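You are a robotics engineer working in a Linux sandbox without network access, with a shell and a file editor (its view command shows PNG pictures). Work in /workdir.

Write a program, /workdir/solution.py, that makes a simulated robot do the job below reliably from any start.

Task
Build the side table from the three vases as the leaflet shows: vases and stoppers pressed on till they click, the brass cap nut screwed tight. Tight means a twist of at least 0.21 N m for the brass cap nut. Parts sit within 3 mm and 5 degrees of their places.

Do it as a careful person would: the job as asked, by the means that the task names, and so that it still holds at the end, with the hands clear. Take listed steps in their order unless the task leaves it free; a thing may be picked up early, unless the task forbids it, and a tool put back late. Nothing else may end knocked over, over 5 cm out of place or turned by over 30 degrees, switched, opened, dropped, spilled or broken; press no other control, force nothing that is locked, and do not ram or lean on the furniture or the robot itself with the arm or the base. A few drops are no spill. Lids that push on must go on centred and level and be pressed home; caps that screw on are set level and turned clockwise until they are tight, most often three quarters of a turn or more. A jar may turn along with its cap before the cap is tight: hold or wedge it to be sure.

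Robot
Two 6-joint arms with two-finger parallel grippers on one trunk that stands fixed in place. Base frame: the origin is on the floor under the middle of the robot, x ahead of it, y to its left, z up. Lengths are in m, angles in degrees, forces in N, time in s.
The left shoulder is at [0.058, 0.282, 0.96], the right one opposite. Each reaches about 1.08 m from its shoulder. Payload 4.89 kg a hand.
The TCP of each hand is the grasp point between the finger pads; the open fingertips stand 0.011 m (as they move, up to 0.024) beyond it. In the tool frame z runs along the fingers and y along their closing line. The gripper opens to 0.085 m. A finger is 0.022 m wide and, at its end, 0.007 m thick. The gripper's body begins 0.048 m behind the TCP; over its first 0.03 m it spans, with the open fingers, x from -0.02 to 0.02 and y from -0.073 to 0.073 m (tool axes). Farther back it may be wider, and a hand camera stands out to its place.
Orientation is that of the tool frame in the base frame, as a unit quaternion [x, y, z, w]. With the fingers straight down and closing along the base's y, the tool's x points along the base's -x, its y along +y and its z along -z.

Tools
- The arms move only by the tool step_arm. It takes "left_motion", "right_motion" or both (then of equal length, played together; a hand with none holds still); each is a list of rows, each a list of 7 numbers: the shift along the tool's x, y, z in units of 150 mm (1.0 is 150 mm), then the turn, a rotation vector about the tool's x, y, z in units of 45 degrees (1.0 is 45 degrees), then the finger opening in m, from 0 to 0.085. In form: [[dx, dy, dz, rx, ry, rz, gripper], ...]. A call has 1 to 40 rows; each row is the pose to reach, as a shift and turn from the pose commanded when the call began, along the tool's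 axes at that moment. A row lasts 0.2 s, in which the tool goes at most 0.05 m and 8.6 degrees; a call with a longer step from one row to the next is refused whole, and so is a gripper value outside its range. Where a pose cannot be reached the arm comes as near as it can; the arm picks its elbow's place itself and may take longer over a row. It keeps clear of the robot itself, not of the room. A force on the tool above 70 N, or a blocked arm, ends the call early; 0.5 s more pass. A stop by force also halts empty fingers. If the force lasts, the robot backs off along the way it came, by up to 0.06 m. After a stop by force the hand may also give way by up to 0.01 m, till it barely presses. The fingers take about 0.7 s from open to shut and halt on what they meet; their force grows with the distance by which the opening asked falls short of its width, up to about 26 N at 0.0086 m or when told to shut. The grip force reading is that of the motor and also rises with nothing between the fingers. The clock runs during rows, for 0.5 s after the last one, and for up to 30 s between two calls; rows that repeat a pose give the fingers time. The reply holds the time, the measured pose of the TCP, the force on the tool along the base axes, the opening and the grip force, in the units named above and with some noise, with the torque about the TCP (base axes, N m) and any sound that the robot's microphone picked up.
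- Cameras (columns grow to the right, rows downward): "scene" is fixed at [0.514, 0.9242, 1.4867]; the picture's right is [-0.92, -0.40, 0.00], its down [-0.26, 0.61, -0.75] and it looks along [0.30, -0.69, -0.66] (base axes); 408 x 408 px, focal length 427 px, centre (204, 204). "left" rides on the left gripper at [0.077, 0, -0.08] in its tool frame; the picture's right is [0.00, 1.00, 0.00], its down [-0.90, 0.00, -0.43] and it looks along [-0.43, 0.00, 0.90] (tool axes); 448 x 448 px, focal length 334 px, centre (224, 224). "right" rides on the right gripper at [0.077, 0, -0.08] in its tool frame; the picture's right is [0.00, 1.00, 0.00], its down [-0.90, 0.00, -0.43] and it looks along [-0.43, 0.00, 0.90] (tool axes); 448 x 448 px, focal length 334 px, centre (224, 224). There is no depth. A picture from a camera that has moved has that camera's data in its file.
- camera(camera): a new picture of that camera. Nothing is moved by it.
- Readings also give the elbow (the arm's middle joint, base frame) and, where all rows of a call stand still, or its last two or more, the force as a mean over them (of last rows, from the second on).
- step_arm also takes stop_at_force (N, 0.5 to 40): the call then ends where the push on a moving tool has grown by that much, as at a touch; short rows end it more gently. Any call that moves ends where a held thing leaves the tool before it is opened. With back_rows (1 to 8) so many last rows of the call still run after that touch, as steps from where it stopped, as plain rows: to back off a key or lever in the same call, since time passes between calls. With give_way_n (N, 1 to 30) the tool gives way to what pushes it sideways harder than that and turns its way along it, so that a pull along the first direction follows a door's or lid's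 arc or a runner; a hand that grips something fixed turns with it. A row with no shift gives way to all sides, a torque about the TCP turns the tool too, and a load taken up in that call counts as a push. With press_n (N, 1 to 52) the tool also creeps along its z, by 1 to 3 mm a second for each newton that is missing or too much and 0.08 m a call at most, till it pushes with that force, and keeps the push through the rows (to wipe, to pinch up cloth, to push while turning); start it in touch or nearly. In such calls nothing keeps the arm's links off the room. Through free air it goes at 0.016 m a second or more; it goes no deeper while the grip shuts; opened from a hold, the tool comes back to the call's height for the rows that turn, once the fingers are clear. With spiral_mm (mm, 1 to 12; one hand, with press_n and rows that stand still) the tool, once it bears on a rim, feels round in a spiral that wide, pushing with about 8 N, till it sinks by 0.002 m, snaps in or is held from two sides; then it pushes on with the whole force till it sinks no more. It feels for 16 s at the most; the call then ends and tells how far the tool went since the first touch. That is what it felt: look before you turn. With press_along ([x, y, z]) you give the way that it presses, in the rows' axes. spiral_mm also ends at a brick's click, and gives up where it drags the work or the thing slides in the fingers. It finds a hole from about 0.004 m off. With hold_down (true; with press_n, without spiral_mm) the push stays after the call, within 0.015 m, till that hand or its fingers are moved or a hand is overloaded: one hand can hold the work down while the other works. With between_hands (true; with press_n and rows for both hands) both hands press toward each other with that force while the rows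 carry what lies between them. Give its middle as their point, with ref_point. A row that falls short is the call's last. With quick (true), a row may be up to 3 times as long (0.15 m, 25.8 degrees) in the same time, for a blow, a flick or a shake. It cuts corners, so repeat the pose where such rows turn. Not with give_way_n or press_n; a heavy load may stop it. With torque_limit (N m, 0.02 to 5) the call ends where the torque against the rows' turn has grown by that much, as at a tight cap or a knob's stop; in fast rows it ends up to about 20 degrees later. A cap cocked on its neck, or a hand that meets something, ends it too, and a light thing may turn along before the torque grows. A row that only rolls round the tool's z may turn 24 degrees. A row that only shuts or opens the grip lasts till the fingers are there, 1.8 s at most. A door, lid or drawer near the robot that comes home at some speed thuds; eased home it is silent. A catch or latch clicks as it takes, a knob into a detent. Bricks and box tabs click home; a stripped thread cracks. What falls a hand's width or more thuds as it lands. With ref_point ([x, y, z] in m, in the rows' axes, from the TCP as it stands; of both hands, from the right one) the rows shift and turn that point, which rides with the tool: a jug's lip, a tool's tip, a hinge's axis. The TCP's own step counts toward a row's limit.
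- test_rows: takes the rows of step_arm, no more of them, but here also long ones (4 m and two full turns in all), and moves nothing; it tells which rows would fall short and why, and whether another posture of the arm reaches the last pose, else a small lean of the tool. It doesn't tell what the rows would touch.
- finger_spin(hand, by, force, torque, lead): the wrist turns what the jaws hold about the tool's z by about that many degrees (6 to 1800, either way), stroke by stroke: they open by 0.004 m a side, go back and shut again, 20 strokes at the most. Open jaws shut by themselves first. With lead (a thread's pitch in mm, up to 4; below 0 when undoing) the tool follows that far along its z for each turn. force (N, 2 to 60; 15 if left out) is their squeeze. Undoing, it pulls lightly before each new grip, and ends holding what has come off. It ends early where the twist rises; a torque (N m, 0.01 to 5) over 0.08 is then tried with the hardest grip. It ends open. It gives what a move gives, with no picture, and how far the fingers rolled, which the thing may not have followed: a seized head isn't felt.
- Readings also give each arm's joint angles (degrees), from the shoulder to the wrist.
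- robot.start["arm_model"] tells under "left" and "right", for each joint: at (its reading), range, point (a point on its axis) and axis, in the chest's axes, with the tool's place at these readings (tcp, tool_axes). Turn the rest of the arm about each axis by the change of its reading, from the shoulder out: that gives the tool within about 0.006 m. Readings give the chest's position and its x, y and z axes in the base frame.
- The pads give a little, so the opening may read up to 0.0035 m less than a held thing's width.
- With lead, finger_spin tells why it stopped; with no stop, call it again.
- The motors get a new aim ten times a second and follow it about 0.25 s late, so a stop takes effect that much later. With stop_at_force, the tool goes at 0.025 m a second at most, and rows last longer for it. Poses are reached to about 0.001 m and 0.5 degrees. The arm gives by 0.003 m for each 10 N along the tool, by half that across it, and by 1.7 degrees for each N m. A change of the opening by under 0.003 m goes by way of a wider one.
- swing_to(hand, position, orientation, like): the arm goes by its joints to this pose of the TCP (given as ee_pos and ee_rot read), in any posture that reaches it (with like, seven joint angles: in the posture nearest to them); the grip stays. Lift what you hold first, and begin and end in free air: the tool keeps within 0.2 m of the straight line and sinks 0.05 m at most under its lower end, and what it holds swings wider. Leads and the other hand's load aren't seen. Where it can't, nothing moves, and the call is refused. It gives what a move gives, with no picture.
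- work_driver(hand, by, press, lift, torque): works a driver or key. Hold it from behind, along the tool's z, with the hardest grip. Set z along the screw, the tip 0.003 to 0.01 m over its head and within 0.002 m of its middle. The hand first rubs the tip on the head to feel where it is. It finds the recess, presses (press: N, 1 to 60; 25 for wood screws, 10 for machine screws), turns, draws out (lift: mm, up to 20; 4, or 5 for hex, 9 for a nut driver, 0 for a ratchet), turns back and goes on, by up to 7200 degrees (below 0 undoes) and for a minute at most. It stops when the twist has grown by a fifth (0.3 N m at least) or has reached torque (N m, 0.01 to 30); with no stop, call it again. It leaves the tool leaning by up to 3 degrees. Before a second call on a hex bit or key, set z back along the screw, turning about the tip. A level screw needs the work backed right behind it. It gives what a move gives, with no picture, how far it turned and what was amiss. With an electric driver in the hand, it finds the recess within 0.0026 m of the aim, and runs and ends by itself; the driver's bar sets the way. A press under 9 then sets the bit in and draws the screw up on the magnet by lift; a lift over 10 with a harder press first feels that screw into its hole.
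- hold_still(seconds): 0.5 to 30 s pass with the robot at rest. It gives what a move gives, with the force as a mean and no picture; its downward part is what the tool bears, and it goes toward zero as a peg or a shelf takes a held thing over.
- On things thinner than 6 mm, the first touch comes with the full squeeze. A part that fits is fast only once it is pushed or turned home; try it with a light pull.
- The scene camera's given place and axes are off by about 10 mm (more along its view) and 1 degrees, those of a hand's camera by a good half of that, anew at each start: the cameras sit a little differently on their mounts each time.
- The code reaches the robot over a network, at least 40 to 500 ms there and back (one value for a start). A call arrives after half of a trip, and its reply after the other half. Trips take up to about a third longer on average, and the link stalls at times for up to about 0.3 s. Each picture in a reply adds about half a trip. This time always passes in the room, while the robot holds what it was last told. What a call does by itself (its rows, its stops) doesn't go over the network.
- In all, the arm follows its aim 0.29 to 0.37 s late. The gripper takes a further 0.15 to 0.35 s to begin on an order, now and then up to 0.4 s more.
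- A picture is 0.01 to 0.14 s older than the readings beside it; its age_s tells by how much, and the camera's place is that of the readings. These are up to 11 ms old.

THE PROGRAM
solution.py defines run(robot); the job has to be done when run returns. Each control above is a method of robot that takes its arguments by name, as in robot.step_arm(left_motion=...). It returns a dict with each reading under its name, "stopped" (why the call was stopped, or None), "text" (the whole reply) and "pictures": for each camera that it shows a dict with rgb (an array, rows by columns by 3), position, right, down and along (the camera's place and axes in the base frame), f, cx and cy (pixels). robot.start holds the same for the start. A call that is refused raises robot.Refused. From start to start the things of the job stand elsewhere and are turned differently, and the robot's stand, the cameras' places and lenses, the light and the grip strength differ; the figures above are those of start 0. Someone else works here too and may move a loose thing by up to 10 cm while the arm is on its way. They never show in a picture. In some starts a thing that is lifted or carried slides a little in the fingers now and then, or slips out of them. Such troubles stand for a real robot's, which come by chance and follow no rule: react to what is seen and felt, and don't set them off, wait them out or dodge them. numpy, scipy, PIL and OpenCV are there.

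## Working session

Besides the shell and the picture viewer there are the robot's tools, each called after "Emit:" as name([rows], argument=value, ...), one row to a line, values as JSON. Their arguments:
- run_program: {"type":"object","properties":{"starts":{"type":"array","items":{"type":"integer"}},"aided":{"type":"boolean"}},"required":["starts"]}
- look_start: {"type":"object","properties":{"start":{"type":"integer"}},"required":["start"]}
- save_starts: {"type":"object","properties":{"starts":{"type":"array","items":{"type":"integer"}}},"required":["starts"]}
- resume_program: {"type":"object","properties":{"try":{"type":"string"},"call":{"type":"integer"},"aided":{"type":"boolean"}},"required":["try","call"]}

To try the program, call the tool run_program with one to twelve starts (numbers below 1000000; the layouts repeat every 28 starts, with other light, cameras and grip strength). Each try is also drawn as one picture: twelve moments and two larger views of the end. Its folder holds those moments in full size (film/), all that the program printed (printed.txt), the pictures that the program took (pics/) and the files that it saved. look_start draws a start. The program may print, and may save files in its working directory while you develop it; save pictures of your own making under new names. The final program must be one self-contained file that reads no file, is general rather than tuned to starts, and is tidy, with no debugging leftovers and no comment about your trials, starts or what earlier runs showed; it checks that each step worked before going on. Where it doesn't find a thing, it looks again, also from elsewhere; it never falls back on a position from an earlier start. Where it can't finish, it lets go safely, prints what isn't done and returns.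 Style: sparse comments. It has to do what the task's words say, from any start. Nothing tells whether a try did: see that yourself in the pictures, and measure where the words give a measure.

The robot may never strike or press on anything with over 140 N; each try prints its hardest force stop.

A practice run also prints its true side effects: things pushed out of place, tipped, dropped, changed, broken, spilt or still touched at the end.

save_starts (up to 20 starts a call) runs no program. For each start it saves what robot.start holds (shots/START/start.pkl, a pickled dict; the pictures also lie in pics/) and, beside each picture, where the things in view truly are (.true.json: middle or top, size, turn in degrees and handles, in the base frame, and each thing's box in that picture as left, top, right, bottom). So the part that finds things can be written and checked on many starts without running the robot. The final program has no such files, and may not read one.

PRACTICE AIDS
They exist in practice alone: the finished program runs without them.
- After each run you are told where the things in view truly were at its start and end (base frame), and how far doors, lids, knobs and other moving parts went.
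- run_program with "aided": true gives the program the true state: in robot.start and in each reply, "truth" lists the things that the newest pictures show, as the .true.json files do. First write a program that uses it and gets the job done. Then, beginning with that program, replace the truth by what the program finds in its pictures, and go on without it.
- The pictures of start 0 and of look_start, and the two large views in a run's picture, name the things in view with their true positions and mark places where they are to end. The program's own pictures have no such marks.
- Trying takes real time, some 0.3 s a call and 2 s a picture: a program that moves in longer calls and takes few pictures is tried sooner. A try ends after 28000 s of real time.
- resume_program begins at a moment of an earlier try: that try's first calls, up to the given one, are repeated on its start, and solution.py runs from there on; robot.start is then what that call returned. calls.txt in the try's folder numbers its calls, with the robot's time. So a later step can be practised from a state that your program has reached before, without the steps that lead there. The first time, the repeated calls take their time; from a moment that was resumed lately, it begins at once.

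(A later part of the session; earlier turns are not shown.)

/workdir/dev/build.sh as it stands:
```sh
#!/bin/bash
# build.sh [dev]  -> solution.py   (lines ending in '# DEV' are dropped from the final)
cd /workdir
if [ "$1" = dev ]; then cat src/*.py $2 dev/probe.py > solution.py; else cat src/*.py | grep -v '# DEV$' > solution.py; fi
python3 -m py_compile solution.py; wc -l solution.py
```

```bash
cd /workdir && cat src/e_plan.py
```

```text
def hand_spheres(width):
    """Spheres x, y, z, radius that cover the gripper and its camera, in the tool frame."""
    half, tip = width / 2, fingertip(width)
    side = np.array([(.005, half + .003, tip - .006, .007), (-.005, half + .003, tip - .006, .007),
                     (0, half + .005, tip - .022, .012), (0, half + .01, tip - .042, .015),
                     (0, .028 + half / 2, -.06, .026), (.08, .012, -.09, .03)])
    return np.r_[side, side * [1, -1, 1, 1], [(0, 0, -.09, .04), (0, 0, -.135, .047), (0, 0, -.19, .047)]]


def wide(part):
    return min(part.girth + 0.026, OPEN)


def setback(part):
    """How far the TCP stays behind the part's waist, so that the fingertips clear what is below."""
    return 0.019 if part.waist < 0.02 else 0.008


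def grasp_pose(part, foot, yaw, tilt, roll):
    pose = np.r_[foot + part.waist * UP, yaw, tilt, roll]
    return shifted(pose, -setback(part) * frame(pose)[:, 2])


def poses_about(arm, part, handle, axes, back=0):
    """The poses with these tool axes that grip the part at a handle point."""
    return np.c_[handle - (setback(part) + back) * axes[:, :, 2], angles_of(axes, arm.bearing(handle))]


def slices(part, foot):
    """Cylinders x, y, radius, bottom, top round the part standing upright."""
    x, y, z = foot
    return [(x, y, max(a[1], b[1]) + 0.001, z + a[0], z + b[0]) for lump in part.lumps for a, b in zip(lump, lump[1:])]


def bound(points):
    middle = (points.min(0) + points.max(0))[:2] / 2
    return *middle, np.linalg.norm(points[:, :2] - middle, axis=1).max(), points[:, 2].min(), points[:, 2].max()


def distances(points, cylinders):
    cx, cy, radius, bottom, top = np.transpose(cylinders)
    x, y, z = np.moveaxis(points, -1, 0)[..., None]
    aside, above = np.hypot(x - cx, y - cy) - radius, np.maximum(bottom - z, z - top)
    return np.hypot(aside.clip(0), above.clip(0)).min(-1)


def view_pose(target, distance, yaw, tilt, roll):
    pose = np.r_[target, yaw, tilt, roll]
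    return shifted(pose, -frame(pose) @ (CAMERA + distance * GAZE))


class Room:
    """The known things, and the choice of poses and routes that keep clear of them."""

    def __init__(self, arms, tower):
        self.arms, self.tower = arms, tower
        self.parts, self.homes, self.leaflet, self.snags = [], [], [], []

    def fence_leaflet(self):
        """Closes the strip behind the base and the top, as far as no part stands in it."""
        x, y = self.tower.foot[:2] + [0.21, -0.07]
        free = max([y] + [part.middle[1] + part.radius + 0.08 for part in self.parts if part.middle[0] > x - 0.1])
        self.leaflet = [(x, along, 0.06, TABLE, TABLE + 0.3) for along in np.arange(free, y + 0.57, 0.08)]

    def others(self, part):
        return [other for other in self.parts if other is not part]

    def spheres(self, arm, poses, wrist, width):
        joints, spare, links = arm.solve(poses, wrist)
        local = hand_spheres(width)
        if arm.held:
            rim = revolved([(0, 0.5 * arm.held.radius), (arm.held.belly, arm.held.radius)], 10)
            local = np.r_[local, np.c_[arm.held_foot + rim @ arm.held_axes.T, np.zeros(len(rim))]]
        centres = poses[:, None, :3] + local[:, :3] @ frame(poses).transpose(0, 2, 1)
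        return np.concatenate([centres, links], 1), np.r_[local[:, 3], [0.055] * links.shape[1]], joints, spare

    def cylinders(self, arm, ignore):
        """Upright cylinders round everything the arm must avoid.

        Work on a part is planned without that part and without the other arm, which will make way.
        """
        found = list(self.leaflet)
        for part in self.parts:
            if part is not ignore and part is not arm.held:
                found += [bound(part.world(shell)) for shell in part.shells] if part.lean > ASKEW else slices(part, part.foot)
        if not ignore:
            other = arm.other
            centres, radii, *_ = self.spheres(other, other.pose[None], other.wrist, other.width)
            found += [(x, y, r, z - r, z + r) for (x, y, z), r in zip(centres[0], radii + 0.02)]
        return found

    def risk(self, arm, poses, ignore=None, wrist=None, width=None):
        """A cost for each pose; BLOCKED or more means out of reach or in collision."""
        poses, wrist = np.array(poses, float), wrist or arm.wrist
        centres, radii, joints, spare = self.spheres(arm, poses.reshape(-1, 6), wrist, width or arm.width)
        table = np.hypot((0.55 - centres[..., 0]).clip(0), (centres[..., 2] - TABLE).clip(0))
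        gaps = np.minimum(distances(centres, self.cylinders(arm, ignore)), table) - radii
        joints[:, 4] *= wrist
        margin = np.minimum(joints - Arm.LOW, Arm.HIGH - joints).min(1)
        cost = (ramp(gaps, 0.03, 0) ** 2).sum(1) + ramp(spare, 0.04, 0.01) + ramp(margin, 8, 0)
        cost += ramp((centres[..., 2] - radii).min(1) - TABLE, 0.15, 0.08)
        for snag in self.snags:
            cost += 20 * ramp(np.linalg.norm((poses - snag) * [1, 1, 1, .001, .001, .001], axis=-1).ravel(), 0.04, 0)
        cost += 2 * BLOCKED * (ramp(gaps.min(1), 0.003, -0.003) + 10 * ((spare < 0.006) | (margin < 0)))
        return cost.reshape(poses.shape[:-1])

    def best(self, arm, poses, **options):
        costs = self.risk(arm, poses, **options) + np.linspace(0, 0.5, len(poses))
        if costs.min() >= BLOCKED:
            raise Trouble(f"the {arm.side} arm has no clear pose")
        return np.array(poses[costs.argmin()], float)

    def toll(self, arm, start, goal):
        """The mean risk of a straight move, which may leave a tight spot but not enter one."""
        risk = self.risk(arm, [start, *sampled([start, goal], 0.02)])
        blocked = risk[:-1] >= BLOCKED
        return np.inf if (blocked[1:] > blocked[:-1]).any() else risk.mean()

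    def route(self, arm, goal):
        """The cheapest way over stops that lie above and behind both ends."""
        start, stops = arm.pose, []
        high = max(start[2], goal[2])
        for pose in (start, goal):
            for x, z in itertools.product((pose[0], pose[0] - 0.08, 0.65, 0.55),
                                          (pose[2] + 0.05, pose[2] + 0.12, high, high + 0.12, high + 0.22)):
                place = [min(x, pose[0]), pose[1], z]
                stops.append(np.r_[place, pose[3] + arm.bearing(place) - arm.bearing(pose), pose[4:]])
            stops += [stops[-2] * [1, 1, 1, 1, 0.3, 1], shifted(pose, -0.08 * frame(pose)[:, 2])]
        stops = np.unique(stops, axis=0)
        stops = np.r_[[start, goal], stops[self.risk(arm, stops) < BLOCKED]]
        costs = np.linalg.norm((stops[:, None] - stops) * [1, 1, 1, .001, .001, .001], axis=-1) + 0.03
        tried = set()
        while True:
            totals, before = dijkstra(costs, indices=0, return_predecessors=True)
            if np.isinf(totals[1]):
                raise Trouble(f"the {arm.side} arm has no clear route")
            chain = [1]
            while chain[0]:
                chain.insert(0, before[chain[0]])
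            legs = set(zip(chain, chain[1:])) - tried
            if not legs:
                return stops[chain[1:]]
            tried |= legs
            for a, b in legs:
                costs[a, b] *= 1 + 3 * self.toll(arm, stops[a], stops[b])

    def yaws(self, arm, place):
        return arm.bearing(place) + np.array(sorted(range(-100, 101, 5), key=abs))

    def grasp_yaw(self, part, foot, arm, tilt, roll):
        """The cost and the yaw of the best way to grip the part on the work surface."""
        yaws = self.yaws(arm, foot)
        poses = [[shifted(grasp_pose(part, foot, yaw, tilt, roll), rise * UP) for rise in (0, 0.05, 0.15)] for yaw in yaws]
        costs = self.risk(arm, poses, part, 1, wide(part)).sum(1) + np.linspace(0, 1.5, len(yaws))
        return costs.min(), yaws[costs.argmin()]

    def standoff(self, part, yaw):
        """Where the held part waits so that the hand's camera sees past it to the tower."""
        return self.tower.world((self.tower.seat + 0.035) * UP) - (0.075 + 0.6 * part.waist) * heading(yaw)

    def seat_yaw(self, part, arm, tilt, roll):
        """The cost and the yaw of the best way to bring the part onto the tower."""
        seat = self.tower.place_for(part)
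        yaws = self.yaws(arm, seat)
        poses = [[grasp_pose(part, foot, yaw, tilt, roll)
                  for foot in (seat + 0.012 * UP, seat + 0.05 * UP, self.standoff(part, yaw))] for yaw in yaws]
        costs = self.risk(arm, poses, part, 1, wide(part)).sum(1) + np.linspace(0, 1.5, len(yaws))
        return costs.min(), yaws[costs.argmin()]

    def stroke(self, nut, arm, tilt):
        """The first and last yaw of the longest clockwise stroke about the tower's axis."""
        seat = self.tower.place_for(nut)
        ends = []
        for way in (1, -1):
            yaws = arm.bearing(seat) + way * np.arange(0, 81, 2.5)
            poses = [[grasp_pose(nut, seat + rise * UP, yaw, tilt, 0) for rise in (0.012, 0.045)] for yaw in yaws]
            free = np.cumprod(self.risk(arm, poses, nut, 1, wide(nut)).max(1) < BLOCKED).sum()
            ends.append(yaws[max(free - 2, 0)])
        return ends

    def spots(self, part):
        """Free places for the part on the work surface, the most open first."""
        x, y = self.tower.foot[:2]
        spots = np.r_[self.homes, grid((max(x - 0.12, 0.65), x + 0.05), (y - 0.3, y - 0.1), 0.04, TABLE).reshape(-1, 3)]
        room = np.min([np.linalg.norm((spots - other.middle)[:, :2], axis=1) - other.radius for other in self.others(part)], 0)
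        return [spots[k] for k in np.argsort(np.abs(spots[:, 0] - 0.7) / 3 - room.clip(0, 0.15)) if room[k] > part.radius + 0.02]

    def landing(self, arm, part, hold, spots, lean):
        """The cost and the best pose for setting the part down at this lean; hold gives the tool's axes in the part's."""
        poses = []
        for spot in spots:
            for yaw in arm.bearing(spot) + np.array([0, 180] if lean else [0]):
                foot, axes = part.resting(spot, leaning(yaw, lean))
                poses += list(poses_about(arm, part, foot + part.waist * axes[:, 2] + 0.003 * UP, axes @ SPINS @ hold))
        if not poses:
            raise Trouble(f"there is no room for the {part.name}")
        raised = [shifted(pose, 0.05 * UP) for pose in poses]
        costs = self.risk(arm, [poses, raised], part, 1, wide(part)).sum(0)
        costs += 3 * np.linalg.norm((poses - arm.pose) * [1, 1, 1, .003, .003, .003], axis=1) * bool(arm.held)
        return costs.min(), poses[costs.argmin()]

    def righting(self, part):
        """The arm and the angles to pick a fallen part with, and the least lean at which they can set it down."""
        hand, picks = hand_spheres(wide(part)), []
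        for arm, tilt, roll in itertools.product(self.arms, np.arange(6.2, 175, 7.5), (0, 180)):
            upright = grasp_pose(part, np.zeros(3), 0, tilt, roll)
            hold = frame(upright)
            if (distances(upright[:3] + hand[:, :3] @ hold.T, slices(part, np.zeros(3))) > hand[:, 3]).all():
                axes = part.axes @ SPINS @ hold
                poses = [poses_about(arm, part, part.handle, axes, back) for back in (0, 0.035, 0.07)]
                costs = self.risk(arm, poses, part, 1, wide(part)).sum(0) + 6 * np.abs(axes[:, 2, 1])
                picks.append((costs.min(), arm, poses[0][costs.argmin(), 3:], hold))
        spots = self.spots(part)[:12]
        for lean in (0, part.side, TIPPING):
            plans = [(cost + self.landing(arm, part, hold, spots, lean)[0], arm, angles)
                     for cost, arm, angles, hold in picks if cost < BLOCKED]
            cost, arm, angles = min(plans, key=lambda plan: plan[0], default=(BLOCKED, None, None))
            if cost < BLOCKED:
                note('righting', part.name, round(part.lean), lean, round(cost, 1), arm.side, angles)  # DEV
                return arm, angles, lean
        raise Trouble(f"no hand can set the {part.name} upright")

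    def rolling(self, vase):
        """The arm and the poses in which shut fingertips roll a lying vase toward its foot."""
        yaw = np.degrees(np.arctan2(vase.axes[1, 2], vase.axes[0, 2]))
        leans = np.linspace(vase.lean, min(15, vase.lean - 10), 20)
        places = vase.middle + 1.04 * vase.radius * np.outer(np.radians(leans - vase.lean), heading(yaw))
        if (places[-1, :2] < np.minimum([0.59, np.min(self.homes, 0)[1] - 0.02], places[0, :2])).any():
            raise Trouble("it would roll off the work surface")
        stages = [vase.resting(place, leaning(yaw, lean)) for place, lean in zip(places, leans)]
        normal = leaning(0, -max(leans.mean(), 55))[:, 2]
        touches = np.array([foot + axes @ (vase.belly * UP + vase.radius * normal) for foot, axes in stages])
        hand, plans = hand_spheres(0), []
        for arm, by, tilt, roll in itertools.product(self.arms, range(-60, 61, 20), (5, 20, 35, 50), range(-180, 181, 45)):
            angles = [arm.bearing(vase.middle) + by, tilt, roll]
            tool = frame(np.r_[UP, angles])
            corner = tool @ np.r_[(-3 * stages[10][1] @ normal @ tool)[:2].clip(-1, 1) * [0.011, 0.007], fingertip(0)]
            path = np.c_[touches - corner, [angles] * len(touches)]
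            gap = min((distances((pose[:3] + hand[:, :3] @ tool.T - foot) @ axes, slices(vase, np.zeros(3)))
                       - hand[:, 3])[hand[:, 3] > 0.01].min() for pose, (foot, axes) in zip(path, stages))
            cost = self.risk(arm, [shifted(path[0], 0.04 * UP), *path[::6]], vase, 1, 0.001).max()
            plans.append((cost + ramp(gap, 0.012, 0.002) + BLOCKED * (gap < 0.002) + tilt / 100, arm, path))
        cost, arm, path = min(plans, key=lambda plan: plan[0])
        note('rolling', vase.name, round(vase.lean), round(yaw), round(cost, 1), arm.side, path[0, 3:])  # DEV
        if cost >= BLOCKED:
            raise Trouble(f"no hand can set the {vase.name} upright")
        return arm, path

    def plan(self, part, seat_costs):
        """The hold (arm, tilt, roll) to pick the part with, and a spot to pass it on at, if one is needed."""
        holds = [(arm, tilt, roll) for arm in self.arms for tilt in TILTS for roll in (180 * arm.sign, -180 * arm.sign)]
        picks = {hold: self.grasp_yaw(part, part.foot, *hold)[0] for hold in {*holds, *seat_costs}}
        plans = [(picks[hold] + cost, hold, None) for hold, cost in seat_costs.items()]
        if min(cost for cost, *_ in plans) >= BLOCKED:
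            first = min(holds, key=lambda hold: picks[hold] + abs(hold[1] - 45) / 10)
            for spot in self.spots(part):
                onward = min(cost + self.grasp_yaw(part, spot, *hold)[0] if cost < BLOCKED else cost
                             for hold, cost in seat_costs.items())
                plans.append((picks[first] + self.grasp_yaw(part, spot, *first)[0] + onward, first, spot))
        cost, hold, spot = min(plans, key=lambda plan: plan[0])
        note('plan', part.name, round(cost, 1), hold[0].side, hold[1:], spot)  # DEV
        if cost >= BLOCKED:
            raise Trouble(f"no hand can get at the {part.name}")
        return hold, spot
```

```bash
cd /workdir && cat src/f_steps.py
```

```text
class Builder:
    def __init__(self, robot):
        self.rig = Rig(robot)
        self.left, self.right = self.arms = self.rig.arms
        self.tower, *_, self.top, self.nut = self.kit = kit()
        self.room = Room(self.arms, self.tower)
        self.todo = self.kit[1:]
        self.worker, self.home, self.troubled = None, None, False

    def build(self):
        self.survey()
        for part in list(self.todo):
            state(self)  # DEV
            step = {self.top: self.lay_top, self.nut: self.screw_nut}.get(part, self.press_on)
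            self.rig.sounds = ""
            for attempt in range(ATTEMPTS):
                self.troubled = attempt > 0
                try:
                    step(part)
                    break
                except Trouble as trouble:
                    print(f"{part.name}: {trouble}")
                    note('TROUBLE', trouble)  # DEV
                    self.let_go()
            else:
                raise Trouble(f"gave up on the {part.name}")
            self.tower.join(part)
            self.room.parts.remove(part)
            self.todo.remove(part)

    # Getting about

    def travel(self, arm, goal):
        if arm.go(*self.room.route(arm, goal), step=0.03 if arm.held else 0.04):
            raise Trouble(f"the {arm.side} arm was stopped on its way")

    def creep(self, arm, goal):
        if arm.go(goal, step=0.01, stop_at_force=5):
            self.room.snags.append(arm.pose)
            raise Trouble(f"the {arm.side} hand met something")

    def park(self, arm):
        place = np.array([0.52, 0.05 + 0.55 * arm.sign, 1.15])
        self.turn_wrist(arm, 1)
        if np.linalg.norm(arm.place - place) > 0.03:
            self.travel(arm, np.r_[place, arm.bearing(place), 35, np.clip(arm.angles[2], -150, 150)])

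    def turn_wrist(self, arm, wrist):
        """Swings between the usual posture and the one that lets the hand lie level and low."""
        place = np.array([0.56, 0.52 * arm.sign, 1.1])
        poses = {1: np.r_[place, 10 * arm.sign, 60, -90], -1: np.r_[place, 10 * arm.sign, 86, 90]}
        if arm.wrist != wrist:
            self.travel(arm, poses[-wrist])
            arm.swing(poses[wrist], wrist)

    # Looking

    def view(self, arm, target, distance, tilt, roll):
        way = np.sign(roll) or arm.sign
        poses = [view_pose(target, distance + more, arm.bearing(target) + way * by, tilt, roll)
                 for more in (0, 0.06, -0.05, 0.12) for by in (20, 30, 40, 10, 55, 0)]
        self.travel(arm, self.room.best(arm, poses))
        return arm.picture()

    def watch(self, arm, target, distance=0.3):
        """Points the free hand's camera at a place from its own side."""
        poses = [view_pose(target, distance + more, arm.bearing(target) + by, tilt, 180 * np.sign(by))
                 for more, tilt in ((0, 82), (0.03, 85), (0.06, 88), (0.05, 70))
                 for by in -arm.sign * np.array([30, 20, 40, 50, -15, -25])]
        self.turn_wrist(arm, 1)
        self.travel(arm, self.room.best(arm, poses))

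    def pictures(self):
        return [arm.picture() for arm in self.arms if arm.wrist > 0]

    def survey(self):
        """Finds all parts and learns how the hand cameras sit on their mounts."""
        pictures = self.pictures()
        for arm, y in ((self.left, 0.36), (self.right, -0.1)):
            arm.go(np.array([0.66, y, 1.2, 0, 0, 0]))
            pictures.append(arm.picture())
        self.tower.stand([0.8, 0.2])
        self.gather([self.top, self.tower], pictures)
        self.room.fence_leaflet()
        for arm, aside in ((self.left, 0.1), (self.right, -0.25)):
            target = self.tower.foot + [0, aside, 0.02]
            for ahead, *sight in ((0, 0.42, 25, 0), (-0.03, 0.38, 10, -90), (0.05, 0.4, 70, -180), (0.03, 0.36, 40, -180)):
                with contextlib.suppress(Trouble):
                    pictures.append(self.view(arm, target + [ahead, 0, 0], *sight))
            self.park(self.left)
        self.gather(self.kit, pictures)
        for part in self.kit:
            if part not in self.room.parts:
                part.stand(self.tower.foot + [0, 0.27 if part is self.top else -0.25, 0])
                pictures += self.look_for(part, lambda shots: search(part, shots, self.room.parts, part.foot))
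                self.room.parts.append(part)
        for arm in (self.right, self.left):
            self.park(arm.other)
            for sight in ((0.2, 65, -180), (0.19, 20, -90), (0.19, 15, 0)):
                with contextlib.suppress(Trouble):
                    pictures.append(self.view(arm, self.tower.world(self.tower.seat * UP), *sight))
        misfit = calibrate(self.arms, pictures, self.kit)
        note('calibrated', misfit, [a.mount for a in self.arms], [off(p) for p in self.kit])  # DEV
        if misfit > 0.4:
            raise Trouble("the pictures do not agree with each other")
        self.room.homes = [part.foot for part in self.kit if part.side]
        self.room.fence_leaflet()

    def gather(self, parts, pictures):
        # Glare can turn any stopper white, so the white one is sought last.
        for part in sorted(parts, key=lambda part: (part.name == "white stopper", -part.radius)):
            if part not in self.room.parts and search(part, pictures, self.room.parts, self.tower.foot):
                self.room.parts.append(part)

    def look_down(self, place, tilt, roll, distance=0.42):
        arm = self.left if place[1] > self.tower.foot[1] else self.right
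        self.park(arm.other)
        self.turn_wrist(arm, 1)
        arm.opening = OPEN
        return self.view(arm, np.r_[place[:2], TABLE], distance, tilt, roll if arm.angles[2] > 0 else -roll)

    def look_for(self, part, shows):
        """Takes pictures from one place after another until they show the part; returns them."""
        pictures, last = [], part.middle
        part.stand(last)
        for aside, tilt, roll in (((0, 0), 45, 180), ((0, 0), 10, 90), ((0, -0.15), 50, 180), ((0, 0.15), 50, 180),
                                  ((-0.12, 0), 10, 90), ((0.1, -0.3), 60, 180), ((0, 0.3), 30, 90)):
            with contextlib.suppress(Trouble):
                pictures.append(self.look_down(last[:2] + aside, tilt, roll))
                if len(pictures) > 1 and shows(pictures):
                    note('found', part.name, round(part.lean), off(part))  # DEV
                    return pictures
        raise Trouble(f"the {part.name} is nowhere to be seen")

    def find(self, part):
        """Finds a part that has moved or fallen, and checks from close by how it rests."""
        others = self.room.others(part)

        def shows(pictures):
            if not settle(part, pictures, others, patches(part, pictures[-2:], others), 0.02):
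                return False
            for sight in ((20, 90), (50, 180)):
                with contextlib.suppress(Trouble):
                    pictures.append(self.look_down(part.middle, *sight, 0.17 + 2.5 * part.radius))
            found = settle(part, pictures[-2:], others, [np.r_[part.middle[:2], part.rest]], 0.009)
            if found and part is self.nut:
                mind_hole(part, pictures[-2:])
            return found

        self.look_for(part, shows)

    def review(self, part):
        """Checks that the part and its neighbours are where they were, and finds those that are not."""
        if self.troubled:
            self.find(part)
        picture = self.look_down(part.middle, 45, 180)
        for thing in self.todo:
            others = self.room.others(thing)
            shown = thing is part or likeness(thing, picture, others, thing.foot)[1] > 0.9
            if shown and not stands(thing, picture, others, update=False):
                try:
                    self.find(thing)
                except Trouble:
                    if thing is part:
                        raise
        self.room.fence_leaflet()

    def follow_part(self, picture, part):
        if not stands(part, picture, self.room.others(part)):
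            raise Trouble("it is not where it was")

    def follow_tower(self, pictures):
        """Fits the tower in the pictures; returns how far it was from where it was thought to be."""
        tower, others = self.tower, self.room.others(self.tower)
        last = tower.foot
        for attempt in range(2):
            tower.stand(tower.foot)
            slide(tower, pictures, others, grid((-0.008, 0.008), (-0.008, 0.008), 0.001, 0))
            sure = refine(tower, pictures, others, np.diag([0.01, 0.01, 0.0002, 0.001, 0.001, 0])[:5])
            note('tower', round(sure, 2), off(tower), tower.world(tower.seat * UP))  # DEV
            if sure > 0.45:
                return np.linalg.norm(tower.foot - last)
            tower.stand(last)
            if attempt or not search(tower, pictures, others, last):
                self.let_go()
                self.find(tower)
                raise Trouble("the base was not where it had been")

    def measure_hold(self, arm, pictures):
        """Fits the held part in the pictures; returns how far its foot was from where it was thought to be."""
        part, others = arm.held, self.room.others(arm.held)
        last = part.foot
        if part is self.top:
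            slide(part, pictures, others, np.outer(np.linspace(-0.012, 0.008, 21), UP),
                  np.outer(np.linspace(-0.1, 0.1, 21), arm.axes[:, 0]))
            slide(part, pictures, others, grid((-0.03, 0.03), (-0.03, 0.03), 0.001, 0))
            sure = refine(part, pictures, others, np.diag([0.01, 0.01, 0.003, 0.02, 0.02, 0])[:5])
        else:
            sure = pinched(part, pictures, others, arm.axes[:, 1])
        note('hold', part.name, round(sure, 2), 'moved', (part.foot - last) * 1000, 'tilt', np.degrees(part.axes[:2, 2]), off(part))  # DEV
        if sure < 0.4:
            arm.carry_along()
            raise Trouble("it cannot be made out in the fingers")
        arm.take(part)
        return np.linalg.norm((part.foot - last)[:2])

    def on_tower(self, part, arm):
        """Looks whether a part that was let go over the tower rests on it, and fits its height."""
        seat, last = self.tower.place_for(part), part.foot
        if np.linalg.norm((last - seat)[:2]) > 0.03:
            return False
        self.park(arm.other)
        self.watch(arm, seat + part.belly * UP)
        pictures, others = [arm.picture()], self.room.others(part)
        part.foot, part.axes = seat, np.eye(3)
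        slide(part, pictures, others, np.outer(np.arange(-0.001, 0.011, 0.0005), UP))
        sure = refine(part, pictures, others, np.diag([0.0003, 0.0003, 0.003, 0.005, 0.005, 0])[:5])
        note('on tower', part.name, round(sure, 2), self.height_over(part), off(part))  # DEV
        return sure > 0.45

    def height_over(self, part):
        return part.foot[2] - self.tower.place_for(part)[2]

    # Picking up and putting down

    def close_on(self, arm, part):
        arm.grip(0)
        if abs(arm.width - part.girth) > 0.004:
            raise Trouble("the fingers did not close on it")
        arm.take(part)

    def hover(self, arm, part, pose):
        self.park(arm.other)
        arm.opening = wide(part)
        self.travel(arm, pose)
        self.worker = arm

    def pick(self, part, arm, angles, way):
        """Comes at the part from the given way, grips and lifts it."""
        def pose(share):
            return grasp_pose(part, part.handle - part.waist * UP + share * way, *angles)

        self.hover(arm, part, pose(1))
        self.follow_part(arm.picture(), part)
        for share in (0.5, 0, 0):
            self.creep(arm, pose(share))
            self.follow_part(arm.picture(), part)
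            if np.linalg.norm(pose(0)[:3] - arm.place) < 0.0012:
                break
        self.home = np.r_[part.middle[:2], TABLE]
        self.close_on(arm, part)
        arm.go(shifted(arm.pose, 0.03 * UP), step=0.01)

    def pick_standing(self, part, hold):
        arm, tilt, roll = hold
        self.pick(part, arm, (self.room.grasp_yaw(part, part.foot, *hold)[1], tilt, roll), 0.09 * UP)

    def put_down(self, arm, pose):
        part = arm.held
        self.travel(arm, shifted(pose, 0.03 * UP))
        arm.go(shifted(pose, -0.012 * UP), step=0.003, stop_at_force=2)
        self.release(arm, part)
        part.stand(part.middle)

    def landing(self, arm, spots, lean=0):
        return self.room.landing(arm, arm.held, arm.held_axes.T, spots, lean)[1]

    def turn_over(self, part):
        arm, angles, lean = self.room.righting(part)
        self.pick(part, arm, angles, -0.07 * frame(np.r_[UP, angles])[:, 2])
        self.put_down(arm, self.landing(arm, self.room.spots(part)[:12], lean))

    def roll_up(self, vase):
        arm, path = self.room.rolling(vase)
        self.park(arm.other)
        arm.grip(0)
        self.travel(arm, shifted(path[0], 0.04 * UP))
        if arm.go(shifted(path[0], -0.012 * UP), step=0.002, stop_at_force=1.5):
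            note('touched', arm.place - path[0, :3], off(vase))  # DEV
            path[:, 2] += arm.place[2] - path[0, 2]
            arm.follow(path, press_n=4, press_along=(-UP @ arm.axes).tolist())
            note('rolled', arm.place - path[-1, :3], arm.read("force"), off(vase))  # DEV
        arm.go(shifted(arm.pose, 0.04 * UP), step=0.004)

    def set_upright(self, part):
        """Stands a fallen part up, by way of its side if it lies on its head."""
        for _ in range(3):
            if part.lean > ASKEW:
                (self.roll_up if "vase" in part.name else self.turn_over)(part)
                self.find(part)
        if part.lean > ASKEW:
            raise Trouble("it does not stand up")

    def release(self, arm, part):
        arm.grip(wide(part))
        self.worker = None
        away = -0.07 * heading(arm.angles[0]) if part is self.top else 0.045 * UP
        with contextlib.suppress(Trouble):
            arm.go(shifted(arm.pose, away), step=0.02)

    def fetch(self, part, seat_costs):
        """Gets the part into a hand that can fit it; returns that arm."""
        self.review(part)
        self.set_upright(part)
        hold, spot = self.room.plan(part, seat_costs)
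        if spot is not None:
            self.pick_standing(part, hold)
            self.put_down(hold[0], self.landing(hold[0], [spot]))
            self.review(part)
            hold, spot = self.room.plan(part, seat_costs)
        self.pick_standing(part, hold)
        return hold[0]

    def let_go(self):
        """Frees the working hand; what it holds stays on the tower if it is caught there, or else goes back."""
        arm, part = self.worker, self.todo[0]
        if arm and arm.held and np.linalg.norm(part.foot - self.tower.place_for(part)) > ENGAGED:
            with contextlib.suppress(Trouble):
                self.creep(arm, shifted(arm.pose, 0.02 * UP))
            with contextlib.suppress(Trouble):
                self.park(arm.other)
                if arm.held:
                    self.put_down(arm, arm.carrying(self.home, 0) if part is self.top else self.landing(arm, [self.home]))
            if arm.held:
                raise Trouble(f"the {part.name} cannot be put down")
        if self.worker:
            self.release(arm, part)

    # Fitting

    def lower(self, arm, gap, touch):
        """Lines the held part up over the tower and lets it down until it has caught."""
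        part = arm.held
        for harder in (0, 2, 4):
            for _ in range(4):
                arm.go(arm.carrying(self.tower.place_for(part) + gap * UP), step=0.02)
                if self.measure_hold(arm, self.pictures()) < 0.0015:
                    break
            arm.go(arm.carrying(self.tower.place_for(part) + gap * UP),
                   arm.carrying(self.tower.place_for(part) - 0.005 * UP), step=0.003, stop_at_force=touch + harder)
            note('lowered', part.name, self.height_over(part), off(part))  # DEV
            if self.height_over(part) < ENGAGED:
                return
            self.creep(arm, shifted(arm.pose, 0.012 * UP))
            self.follow_tower(self.pictures())
        raise Trouble("it does not go on")

    def push(self, arm, force):
        """Pushes the held part down, giving way sideways."""
        for _ in range(10):
            felt = arm.read("force")
            if felt[2] > force or self.height_over(arm.held) < -0.005:
                return
            arm.nudge(np.r_[0.0001 * felt[:2], -0.003])

    def clicked(self):
        return "snap" in self.rig.sounds.rpartition("pop")[2]

    def press_on(self, part):
        seats = {hold: self.room.seat_yaw(part, *hold) for hold in itertools.product(self.arms, TILTS, (180, -180))}
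        costs = {(arm, tilt, roll): cost + abs(tilt - 45) / 5 + (roll * arm.sign > 0)
                 for (arm, tilt, roll), (cost, _) in seats.items()}
        if self.on_tower(part, self.left):
            arm, *angles = hold = min(costs, key=costs.get)
            self.hover(arm, part, grasp_pose(part, part.foot + 0.05 * UP, seats[hold][1], *angles))
        else:
            arm = self.fetch(part, costs)
            for _ in range(3):
                yaw = self.room.seat_yaw(part, arm, *arm.angles[1:])[1]
                self.travel(arm, arm.carrying(self.room.standoff(part, yaw), yaw))
                self.watch(arm.other, self.tower.place_for(part) + part.belly * UP)
                pictures = self.pictures()
                self.measure_hold(arm, pictures)
                if self.follow_tower(pictures) < 0.01:
                    break
                self.park(arm.other)
            self.lower(arm, 0.028, 5)
            self.push(arm, 9)
        # The fingers may rest on the part below, so they take hold higher up to press again.
        for force in (14, 21):
            if not self.clicked():
                arm.grip(wide(part))
                part.foot, part.axes = self.tower.place_for(part) + 0.002 * UP, np.eye(3)
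                self.creep(arm, grasp_pose(part, part.foot + 0.005 * UP, *arm.angles))
                self.close_on(arm, part)
                self.push(arm, force)
                note('REGRIP', self.rig.sounds)  # DEV
        note('pressed', self.rig.sounds, self.height_over(part), off(part))  # DEV
        if not self.clicked():
            raise Trouble("it did not click home")
        self.release(arm, part)

    def lay_top(self, top):
        left, right = self.arms

        def rim(out):
            return np.r_[top.foot + [-0.112 - out, 0, 0.013], 0, 86, 90]

        if not self.on_tower(top, right):
            self.review(top)
            self.turn_wrist(left, -1)
            self.hover(left, top, shifted(rim(0.07), 0.01 * UP))
            self.watch(right, top.foot, 0.42)
            for out in (0.04, 0, 0):
                self.follow_part(right.picture(), top)
                if np.linalg.norm(left.place - rim(0)[:3]) > 0.003:
                    self.creep(left, rim(out))
            self.home = top.foot
            self.close_on(left, top)
            left.go(shifted(left.pose, 0.04 * UP), step=0.01)
            self.measure_hold(left, self.pictures())
            self.watch(right, self.tower.place_for(top))
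            self.follow_tower(self.pictures())
            over = self.tower.place_for(top) + 0.05 * UP
            self.travel(left, self.room.best(left, [left.carrying(over, left.bearing(over) - by) for by in (10, 20, 0, 30)]))
            self.measure_hold(left, self.pictures())
            self.lower(left, 0.031, 2)
            self.release(left, top)
            if not self.on_tower(top, right):
                raise Trouble("it does not lie on the tower")
        if self.height_over(top) > 0.003:
            raise Trouble("it is not down on the stopper")

    def screw_nut(self, nut):
        left, right = self.arms
        strokes = {tilt: self.room.stroke(nut, left, tilt) for tilt in (15, 20, 25, 30, 35)}
        costs = {(left, tilt, 0): 2000 / max(first - last, 1) + tilt / 20 for tilt, (first, last) in strokes.items()}
        tilt = min(costs, key=costs.get)[1]
        if self.on_tower(nut, right):
            height = self.height_over(nut)
            self.hover(left, nut, grasp_pose(nut, nut.foot + 0.04 * UP, np.mean(strokes[tilt]), tilt, 0))
            self.creep(left, shifted(left.pose, -0.036 * UP))
        else:
            self.fetch(nut, costs)
            first, last = self.room.stroke(nut, left, left.angles[1])
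            seat = self.tower.place_for(nut)
            self.travel(left, left.carrying(seat + 0.035 * UP, max(last, left.bearing(seat) - 20)))
            self.watch(right, seat)
            pictures = self.pictures()
            self.measure_hold(left, pictures)
            self.follow_tower(pictures)
            self.lower(left, 0.018, 3)
            self.park(right)
            height = self.start_thread(left, first, last)
        self.tighten(left, height, tilt, *strokes[tilt])
        self.release(left, nut)
        if 'SHORT' in globals(): return self.on_tower(nut, right)  # DEV
        if not self.on_tower(nut, right) or self.height_over(nut) > 0.003:
            raise Trouble("it is not down on the top")

    def wind(self, arm, yaw):
        """Turns the held nut about its axis to this yaw; tells whether it resisted."""
        foot, start = np.r_[self.tower.place_for(self.nut)[:2], self.nut.foot[2]], arm.angles[0]
        path = [arm.carrying(foot - PITCH * max(start - angle, 0) / 360 * UP, angle) for angle in arc(start, yaw)]
        return arm.go(*path, settle=0, torque_limit=0.2)

    def start_thread(self, arm, first, last):
        """Turns the nut on until a light pull does not lift it; returns how far it still has to go down."""
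        for _ in range(3):
            self.push(arm, 2)
            self.wind(arm, first)
            self.push(arm, 2)
            if not self.wind(arm, last):
                arm.nudge((0.002 + 0.0006 * arm.read("force")[2]) * UP)
                pull = arm.rest()[2]
                note('pull', pull, off(self.nut))  # DEV
                if pull < -2:
                    arm.nudge(-0.002 * UP)
                    return THREAD - PITCH * (first - last) / 360
        self.wind(arm, (first + last) / 2)
        self.creep(arm, shifted(arm.pose, 0.015 * UP))
        raise Trouble("its thread does not take")

    def twist(self, arm):
        """The torque about the tower's axis with which the nut resists being turned clockwise."""
        lever = arm.place - self.tower.place_for(self.nut)
        return (arm.read("torque") + np.cross(lever, arm.read("force")))[2]

    def tighten(self, arm, height, tilt, first, last):
        nut, seat, tries = self.nut, self.tower.place_for(self.nut), 0
        while height > -0.004:
            arm.grip(nut.girth + 0.014)
            nut.foot, nut.axes = seat + max(height, 0) * UP, np.eye(3)
            arm.go(*(grasp_pose(nut, nut.foot + 0.003 * UP, yaw, tilt, 0) for yaw in arc(arm.angles[0], first)))
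            arm.go(grasp_pose(nut, nut.foot, first, tilt, 0))
            self.close_on(arm, nut)
            while arm.angles[0] > last + 1 and self.wind(arm, last):
                twists = []
                while arm.angles[0] > last - 3 and (len(twists) < 5 or twists[-1] > 0.1):
                    arm.go(arm.carrying(nut.foot, arm.angles[0] - 1.5))
                    twists.append(self.twist(arm))
                    note('twist', twists[-1], off(nut))  # DEV
                    held, tries = sum(twists[-3:]) / 3, tries + 1
                    # A weak grip slips on the nut before the ample twist is reached.
                    if held > np.interp(tries, (10, 30, 90, 300), (0.34, 0.3, 0.27, 0.24)):
                        print(f"The cap nut holds a twist of {held:.2f} N m.")
                        return
            height -= PITCH * (first - arm.angles[0]) / 360
            note('stroke', height, off(nut))  # DEV
            if 'SHORT' in globals(): return  # DEV
        raise Trouble("it does not get tight")


def run(robot):
    builder = Builder(robot)
    try:
        builder.build()
        print("The side table is built.")
    except Trouble as trouble:
        print(f"Stopped: {trouble}. Not fitted: {', '.join(part.name for part in builder.todo)}.")
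        with contextlib.suppress(Trouble):
            builder.let_go()
    for arm in builder.arms:
        with contextlib.suppress(Trouble):
            if not arm.held:
                builder.park(arm)
```

```bash
cd /workdir && cat dev/drops.py dev/probe.py dev/vis.py dev/sub.py dev/short.py dev/log.sh; cat dev/finds.py; ls; ls runs 2>/dev/null | tail -5; df -h . | tail -1
```

```text
SHORT = 1
_play, _travel, _dropped = Arm.play, Builder.travel, set()
def _t(self, arm, goal):
    global _rng
    if '_rng' not in globals() and arm.held: _rng = np.random.default_rng(int(abs(self.left.mount[0]) * 1e9))
    arm.drop = 0
    if arm.held and arm.held is not self.top and arm.held.name not in _dropped:
        _dropped.add(arm.held.name)
        if _rng.random() < 0.5: arm.drop = int(_rng.integers(1, 6))
    return _travel(self, arm, goal)
def _p(self, rows, **options):
    k, self.drop = getattr(self, 'drop', 0), 0
    if not k or not self.held: return _play(self, rows, **options)
    motion = [[*map(float, row), float(self.held.girth + 0.008) * (i >= k - 2)] for i, row in enumerate(rows[:k + 2])]
    self.rig.call("step_arm", **{f"{self.side}_motion": motion})
    note('DROP', self.held.name, k)
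    self.carry_along(); self.held = None
    raise Trouble("it slipped out of the fingers (test)")
Arm.play, Builder.travel = _p, _t
import pickle as _pk, zlib as _zl, time as _tm
np.set_printoptions(suppress=True, precision=4, linewidth=200)
class _Spy:
    def __init__(s, robot):
        s._r = robot; s.start = robot.start; s.Refused = robot.Refused; s.n = 0; s.last = {}; s.truth = {}; s.d = 'left'
        s.f = open('log.txt', 'w'); s.keep('start', {}, robot.start)
    def keep(s, name, kw, r):
        r = {**{k: v for k, v in s.last.items() if k.startswith(('left_', 'right_', 'clock'))}, **r}; s.last = r
        if r['pictures']:
            _pk.dump(r, open('shot%03d.pkl' % s.n, 'wb'))
        s.truth = {**getattr(s, 'truth', {}), **{t['name']: t for t in r.get('truth', [])}}
        d = 'left' if 'left_motion' in kw or 'left' in (kw.get('hand'), kw.get('camera')) else 'right'
        if name == 'hold_still': d = s.d
        s.d = d
        o = {k: (len(v) if 'motion' in k else v) for k, v in kw.items() if k not in ('ref_point', 'position', 'orientation', 'like')}
        x = {k: str(v)[:150] for k, v in r.items() if not k.startswith(('left_', 'right_', 'chest', 'stopped')) and 'joints allow' not in k and k not in ('text', 'pictures', 'truth', 'clock', 'arm_model')}
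        print(s.n, r['clock'], name, o, r[d + '_ee_pos'], 'F', r[d + '_force'], 'T', r[d + '_torque'], 'w', r[d + '_grip_width'], (r['stopped'] or '')[:90], x or '', file=s.f, flush=True)
    def __getattr__(s, name):
        def call(**kw):
            r = getattr(s._r, name)(**kw); s.n += 1; s.keep(name, kw, r); return r
        return call
def note(*a):
    print('   #', *a, file=_spy.f, flush=True)
def true(name):
    t = _spy.truth.get(name)
    return (t['centre'], t['tilt'], t['foot_top_z'][0]) if t else ''
_run = run
def run(robot):
    global _spy
    _spy = _Spy(robot); t = _tm.process_time()
    _run(_spy)
    note('cpu', _tm.process_time() - t)
def off(p):
    t = _spy.truth.get({'base': 'round table base', 'oak top': 'oak table top', 'cap nut': 'brass cap nut'}.get(p.name, p.name))
    if not t: return np.round(p.foot, 4).tolist()
    h = 0.046 if p.name == 'base' else max(l[:, 0].max() for l in p.lumps)
    return 'err', np.round((p.world(h / 2 * UP) - t['centre']) * 1000, 1).tolist(), t['tilt'], t['yaw']
import json as _js
def state(b):
    st = dict(call=_spy.n, mounts=[a.mount.tolist() for a in b.arms], angles=[a.angles.tolist() for a in b.arms], openings=[a.opening for a in b.arms],
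              feet=[p.foot.tolist() for p in b.kit], todo=len(b.todo), z=0)
    print(_js.dumps(st), file=open('states.txt', 'a'))
def _restore(b):
    st = RESUME
    for a, m, an, o in zip(b.arms, st['mounts'], st['angles'], st['openings']):
        a.mount, a.angles, a.opening = np.array(m), np.array(an), o
    for p, f in zip(b.kit, st['feet']): p.foot = np.array(f)
    b.todo = b.kit[-st['todo']:]
    for p in b.kit[1:-st['todo']]: b.tower.join(p)
    b.room.parts += [b.tower] + b.todo
    b.room.fence_leaflet()
if 'RESUME' in globals(): Builder.survey = _restore
import sys,pickle,glob,functools,time,re; sys.path.insert(0,'/workdir/dev')
from layouts import layout
from mont import mont
for _f in sorted(glob.glob('/workdir/src/*.py')): exec(compile(open(_f).read(),_f,'exec'))
np.set_printoptions(suppress=True,precision=2,linewidth=200)
TN={'base':'round table base','oak top':'oak table top','cap nut':'brass cap nut'}
class FakeRig: readings={}
def arms():
    rig=FakeRig(); rig.readings={}; rig.arms=Arm(rig,'left'),Arm(rig,'right'); return dict(zip(('left','right'),rig.arms))
def load(files,A):
    out=[]
    for f in files:
        r=pickle.load(open(f,'rb')); A['left'].rig.readings=r
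        for c,p in r['pictures'].items():
            if c!='scene': q=Picture(A[c],p); q.file=f; q.reply=r; out.append(q)
    return out
def true_kit(start):
    T=layout(start%28); K=kit()
    for p in K:
        t=T.get(TN.get(p.name,p.name))
        if t: p.foot=np.r_[t['centre'][:2],p.rest]
    return [p for p in K if p.foot is not None]
def draw(pic,parts,s=2):
    im=cv2.resize((pic.rgb*255).clip(0,255).astype(np.uint8),None,fx=s,fy=s,interpolation=cv2.INTER_CUBIC)
    for f in pic.fingers: cv2.polylines(im,[cv2.convexHull(((pic.project(f)+.5)*s).astype(np.int32))],True,(0,80,255))
    for p in parts:
        pts,n=pic.outline(p,[o for o in parts if o is not p])
        for u,v in (pic.project(p.world(pts))+.5)*s-.5: im[int(v):int(v)+2,int(u):int(u)+2]=(255,0,0)
    return im
def startof(d): return int(re.search(r'start(\d+)',d).group(1))
def note(*a): pass
def edgeview(q,p,others,s=2,crop=(84,168,364,448)):
    im=cv2.resize((q.rgb*255).clip(0,255).astype(np.uint8),None,fx=s,fy=s,interpolation=cv2.INTER_CUBIC)
    for f in q.fingers: cv2.polylines(im,[cv2.convexHull(((q.project(f)+.5)*s).astype(np.int32))],True,(0,80,255))
    e=Edges(q,p,others,2); hit=e.hits()
    for (u,v),h in zip((q.project(p.world(e.points))+.5)*s-.5,hit): im[int(v):int(v)+2,int(u):int(u)+2]=(0,255,0) if h>.5 else (255,0,0)
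    return im[crop[1]*s:crop[3]*s,crop[0]*s:crop[2]*s]
def shots_before(d,pat):
    out=[];last=[]
    for l in open(d+'/log.txt'):
        if ' camera ' in l: last.append('%s/shot%03d.pkl'%(d,int(l.split()[0])))
        if '#' in l and re.search(pat,l): out.append(last[-1])
    return out
import json
def mounted(d):
    A=arms(); st=json.loads(open(d+'/states.txt').readline())
    for a,m in zip(('left','right'),st['mounts']): A[a].mount=np.array(m)
    K=kit()
    for p,f in zip(K,st['feet']): p.foot=np.array(f)
    return A,K
def show(ims,name='/tmp/v.png',cols=None):
    cols=cols or len(ims); h=max(i.shape[0] for i in ims); w=max(i.shape[1] for i in ims)
    out=np.zeros((h*-(-len(ims)//cols),w*cols,3),np.uint8)
    for k,i in enumerate(ims): out[k//cols*h:k//cols*h+i.shape[0],k%cols*w:k%cols*w+i.shape[1]]=i
    cv2.imwrite(name,out[...,::-1])
def sub(f,a,b):
    f='/workdir/src/'+{'a':'a_head','b':'b_arm','c':'c_parts','d':'d_vision','e':'e_plan','f':'f_steps'}.get(f,f)+'.py'
    s=open(f).read(); assert s.count(a)==1,(f,a,s.count(a)); open(f,'w').write(s.replace(a,b))
SHORT = 1
#!/bin/bash
# log.sh [rundir] [pattern]
cd /workdir; d=${1:-$(ls -d runs/* | tail -1)}; grep '#' $d/log.txt | grep -v float64 | grep -E "${2:-.}" | sed 's/^ *# //; s/stopper/st/; s/yellow/y/; s/white/w/; s/teal/t/; s/(.err., //; s/  */ /g' | sed -E 's/(\.[0-9]{4})[0-9]+/\1/g' | cut -c1-${3:-170}
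# offline replay of every find() episode: python3 dev/finds.py 'glob' 
import os; os.environ['OMP_NUM_THREADS']='1'; os.environ['OPENBLAS_NUM_THREADS']='1'
exec(open('/workdir/dev/vis.py').read())
cv2.setNumThreads(1)
def off(p): return ''
def episodes(pat):
    out=[]; keys=[]
    for d in sorted(glob.glob('/workdir/runs/'+pat)):
        if not os.path.exists(d+'/states.txt') and not os.path.exists(d+'/log.txt'): continue
        cams=[]
        for l in open(d+'/log.txt'):
            if ' camera ' in l: cams.append(int(l.split()[0]))
            m=re.search(r'# found (.*?) (\d+) \(',l)
            if m and len(cams)>18: out.append((d,m.group(1),list(cams))); keys.append((d,m.group(1),l.split(',')[-2]))
    seen=set(); return [e for e,k in zip(out,keys) if not (k in seen or seen.add(k))]
def setup(d,name,cams):
    A=arms(); K=kit()
    l=[l for l in open(d+'/log.txt') if 'calibrated' in l][0]
    ms=re.findall(r'array\(\[(.*?)\]\)',l)
    for a,m in zip(('left','right'),ms): A[a].mount=np.array([float(x) for x in m.split(',')])
    T=dict(layout(startof(d)%28))
    for n in cams:
        for t in pickle.load(open('%s/shot%03d.pkl'%(d,n),'rb')).get('truth',[]): T[t['name']]=t
    others=[K[0]]; K[0].stand(np.array(T[TN['base']]['centre']))
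    for p in K[1:]:
        t=T[TN.get(p.name,p.name)]
        p.stand(np.array(t['centre']))
        if p.name==name: part,tr=p,t
        elif t['centre'][2]>.82: K[0].join(p)
        else: others.append(p)
    return A,part,others,tr,load(['%s/shot%03d.pkl'%(d,n) for n in cams[-4:]],A)
def err(p,t):
    h=max(l[:,0].max() for l in p.lumps); return np.linalg.norm(p.world(h/2*UP)-t['centre'])*1000
def one(e):
    A,part,others,t,P=setup(*e); t0=time.time()
    log=[]
    globals()['note']=lambda *a: log.append((a[2],float(a[3]))) if a[0]=='settle' else 0
    a=settle(part,P[:2],others,patches(part,P[:2],others),0.02); r1=(bool(a),round(part.lean),round(err(part,t),1)); log.clear()
    b=settle(part,P[-NP:],others,[np.r_[part.middle[:2],part.rest]],0.009)
    if part.name=='cap nut': mind_hole(part,P[-2:])
    ok=b and abs(part.lean-t['tilt'])<7 and err(part,t)<3
    return '%s %s %d %-14s true %3d first %s then %s %s %.0fs %s'%('  ' if ok else 'XX',e[0][-12:],e[2][-1],e[1],t['tilt'],tuple(map(float,r1)),(round(part.lean),round(float(err(part,t)),1)),b,time.time()-t0,sorted(log,key=lambda x:-x[1])[:7] if V else '')
NP=int(os.environ.get('NP',2)); V=os.environ.get('V')
if __name__=='__main__':
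    from multiprocessing import Pool
    for r in Pool(os.cpu_count()).imap(one,episodes(sys.argv[1])): print(r)
__pycache__
dev
pics
runs
shots
solution.py
src
start0
view
034_start235
034_start236
034_start237
034_start238
034_start239
/dev/vda        252G  8.3G   73G  11% /
```

```bash
cd /workdir && dev/build.sh && dev/log.sh runs/034_start232 'TROUBLE|DROP|found|righting|plan' 140 | head -30; dev/log.sh runs/034_start234 'TROUBLE|DROP|found|righting|spot' 140 | tail -14; dev/log.sh runs/034_start235 'TROUBLE|DROP|found|righting|roll' 140 | head; dev/log.sh runs/034_start220 'TROUBLE|DROP|found|righting|roll|touch' 200 | head -20
```

```text
1435 solution.py
plan w vase 1.0 right (45, 180) None
plan w st 3.8 left (45, -180) None
DROP w st 5
TROUBLE it slipped out of the fingers (test)
found w st 72 [-0.7, -0.4, -0.5], 71, -22.0)
righting w st 72 0 8.0 right [ 75.1232 58.2936 174.3893]
TROUBLE the w st is nowhere to be seen
found w st 152 [417.2, 327.9, -0.8], 0, -35.0)
TROUBLE the right arm has no clear pose
TROUBLE the w st is nowhere to be seen
TROUBLE the w st is nowhere to be seen
TROUBLE the w st is nowhere to be seen
spot y st 0.0 [-4.1, -5.0, -1.4], 90, -23.0)
TROUBLE it is not where it was
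found y st 89 [0.9, -0.2, -0.9], 90, -23.0)
righting y st 89 0 7.7 right [ 72.9323 -22.9108 185.9715]
spot y st 0.0 [-4.1, -5.2, -0.9], 90, -23.0)
TROUBLE it is not where it was
found y st 90 [0.7, -0.3, -0.7], 90, -23.0)
righting y st 90 0 7.9 right [ 57.2364 -24.0681 169.3671]
spot y st 0.0 [-4.3, -5.3, -0.7], 90, -23.0)
TROUBLE it is not where it was
found y st 90 [0.9, -0.4, -1.1], 90, -23.0)
righting y st 90 0 8.0 right [ 73.0345 -24.2204 186.8754]
spot y st 0.0 [-4.1, -5.4, -1.1], 90, -23.0)
TROUBLE it is not where it was
DROP w vase 4
TROUBLE it slipped out of the fingers (test)
found w vase 106 [-1.3, 0.3, 1.7], 106, -77.0)
rolling w vase 106 19 102.3 right [ 12.9964 50. -90. ]
TROUBLE no hand can set the w vase upright
found w vase 106 [-1.2, 0.5, 1.2], 106, -77.0)
rolling w vase 106 19 102.4 right [ 13.0043 50. -90. ]
TROUBLE no hand can set the w vase upright
found w vase 106 [-1.0, 0.6, 1.2], 106, -77.0)
rolling w vase 106 19 102.4 right [ 13.0109 50. -90. ]
DROP w vase 5
TROUBLE it slipped out of the fingers (test)
found w vase 105 [-1.5, -0.4, 1.1], 106, -6.0)
found t vase 0 [-0.8, 0.4, -0.2], 0, -157.0)
rolling w vase 105 -92 1.8 right [76.2687 20. 0. ]
touched [-0.0001 0.0003 0.0011] [-1.5, -0.4, 1.1], 106, -6.0)
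rolled [-0.0007 0.0002 -0.0151] [ 1. -1. 1.2] [-6.5, 5.6, 1.1], 106, 1.0)
found w vase 108 [-0.8, -0.3, 0.4], 106, 1.0)
rolling w vase 108 -80 2.0 right [75.7692 20. 0. ]
touched [ 0.0002 -0.0003 0.0014] [-0.8, -0.3, 0.4], 106, 1.0)
rolled [ 0.0006 0.0003 -0.0149] [-0.2 -0.7 0.7] [27.2, -0.3, 0.4], 105, -16.0)
found w vase 106 [-0.1, 0.8, -0.3], 106, -16.0)
rolling w vase 106 -93 1.9 right [76.2915 20. 0. ]
touched [0.0004 0.0003 0.0019] [-0.1, 0.8, -0.3], 106, -16.0)
rolled [ 0.0006 0.0001 -0.0163] [ 0. -0.4 -0.2] [0.9, 1.8, -0.3], 105, -17.0)
found w vase 106 [-0.9, -0.1, -0.0], 106, -17.0)
TROUBLE it does not stand up
found w vase 106 [-0.9, 0.0, 0.0], 106, -17.0)
found y vase 0 [-0.7, 0.4, -0.4], 0, -68.0)
rolling w vase 106 -94 1.9 right [76.1833 20. 0. ]
```

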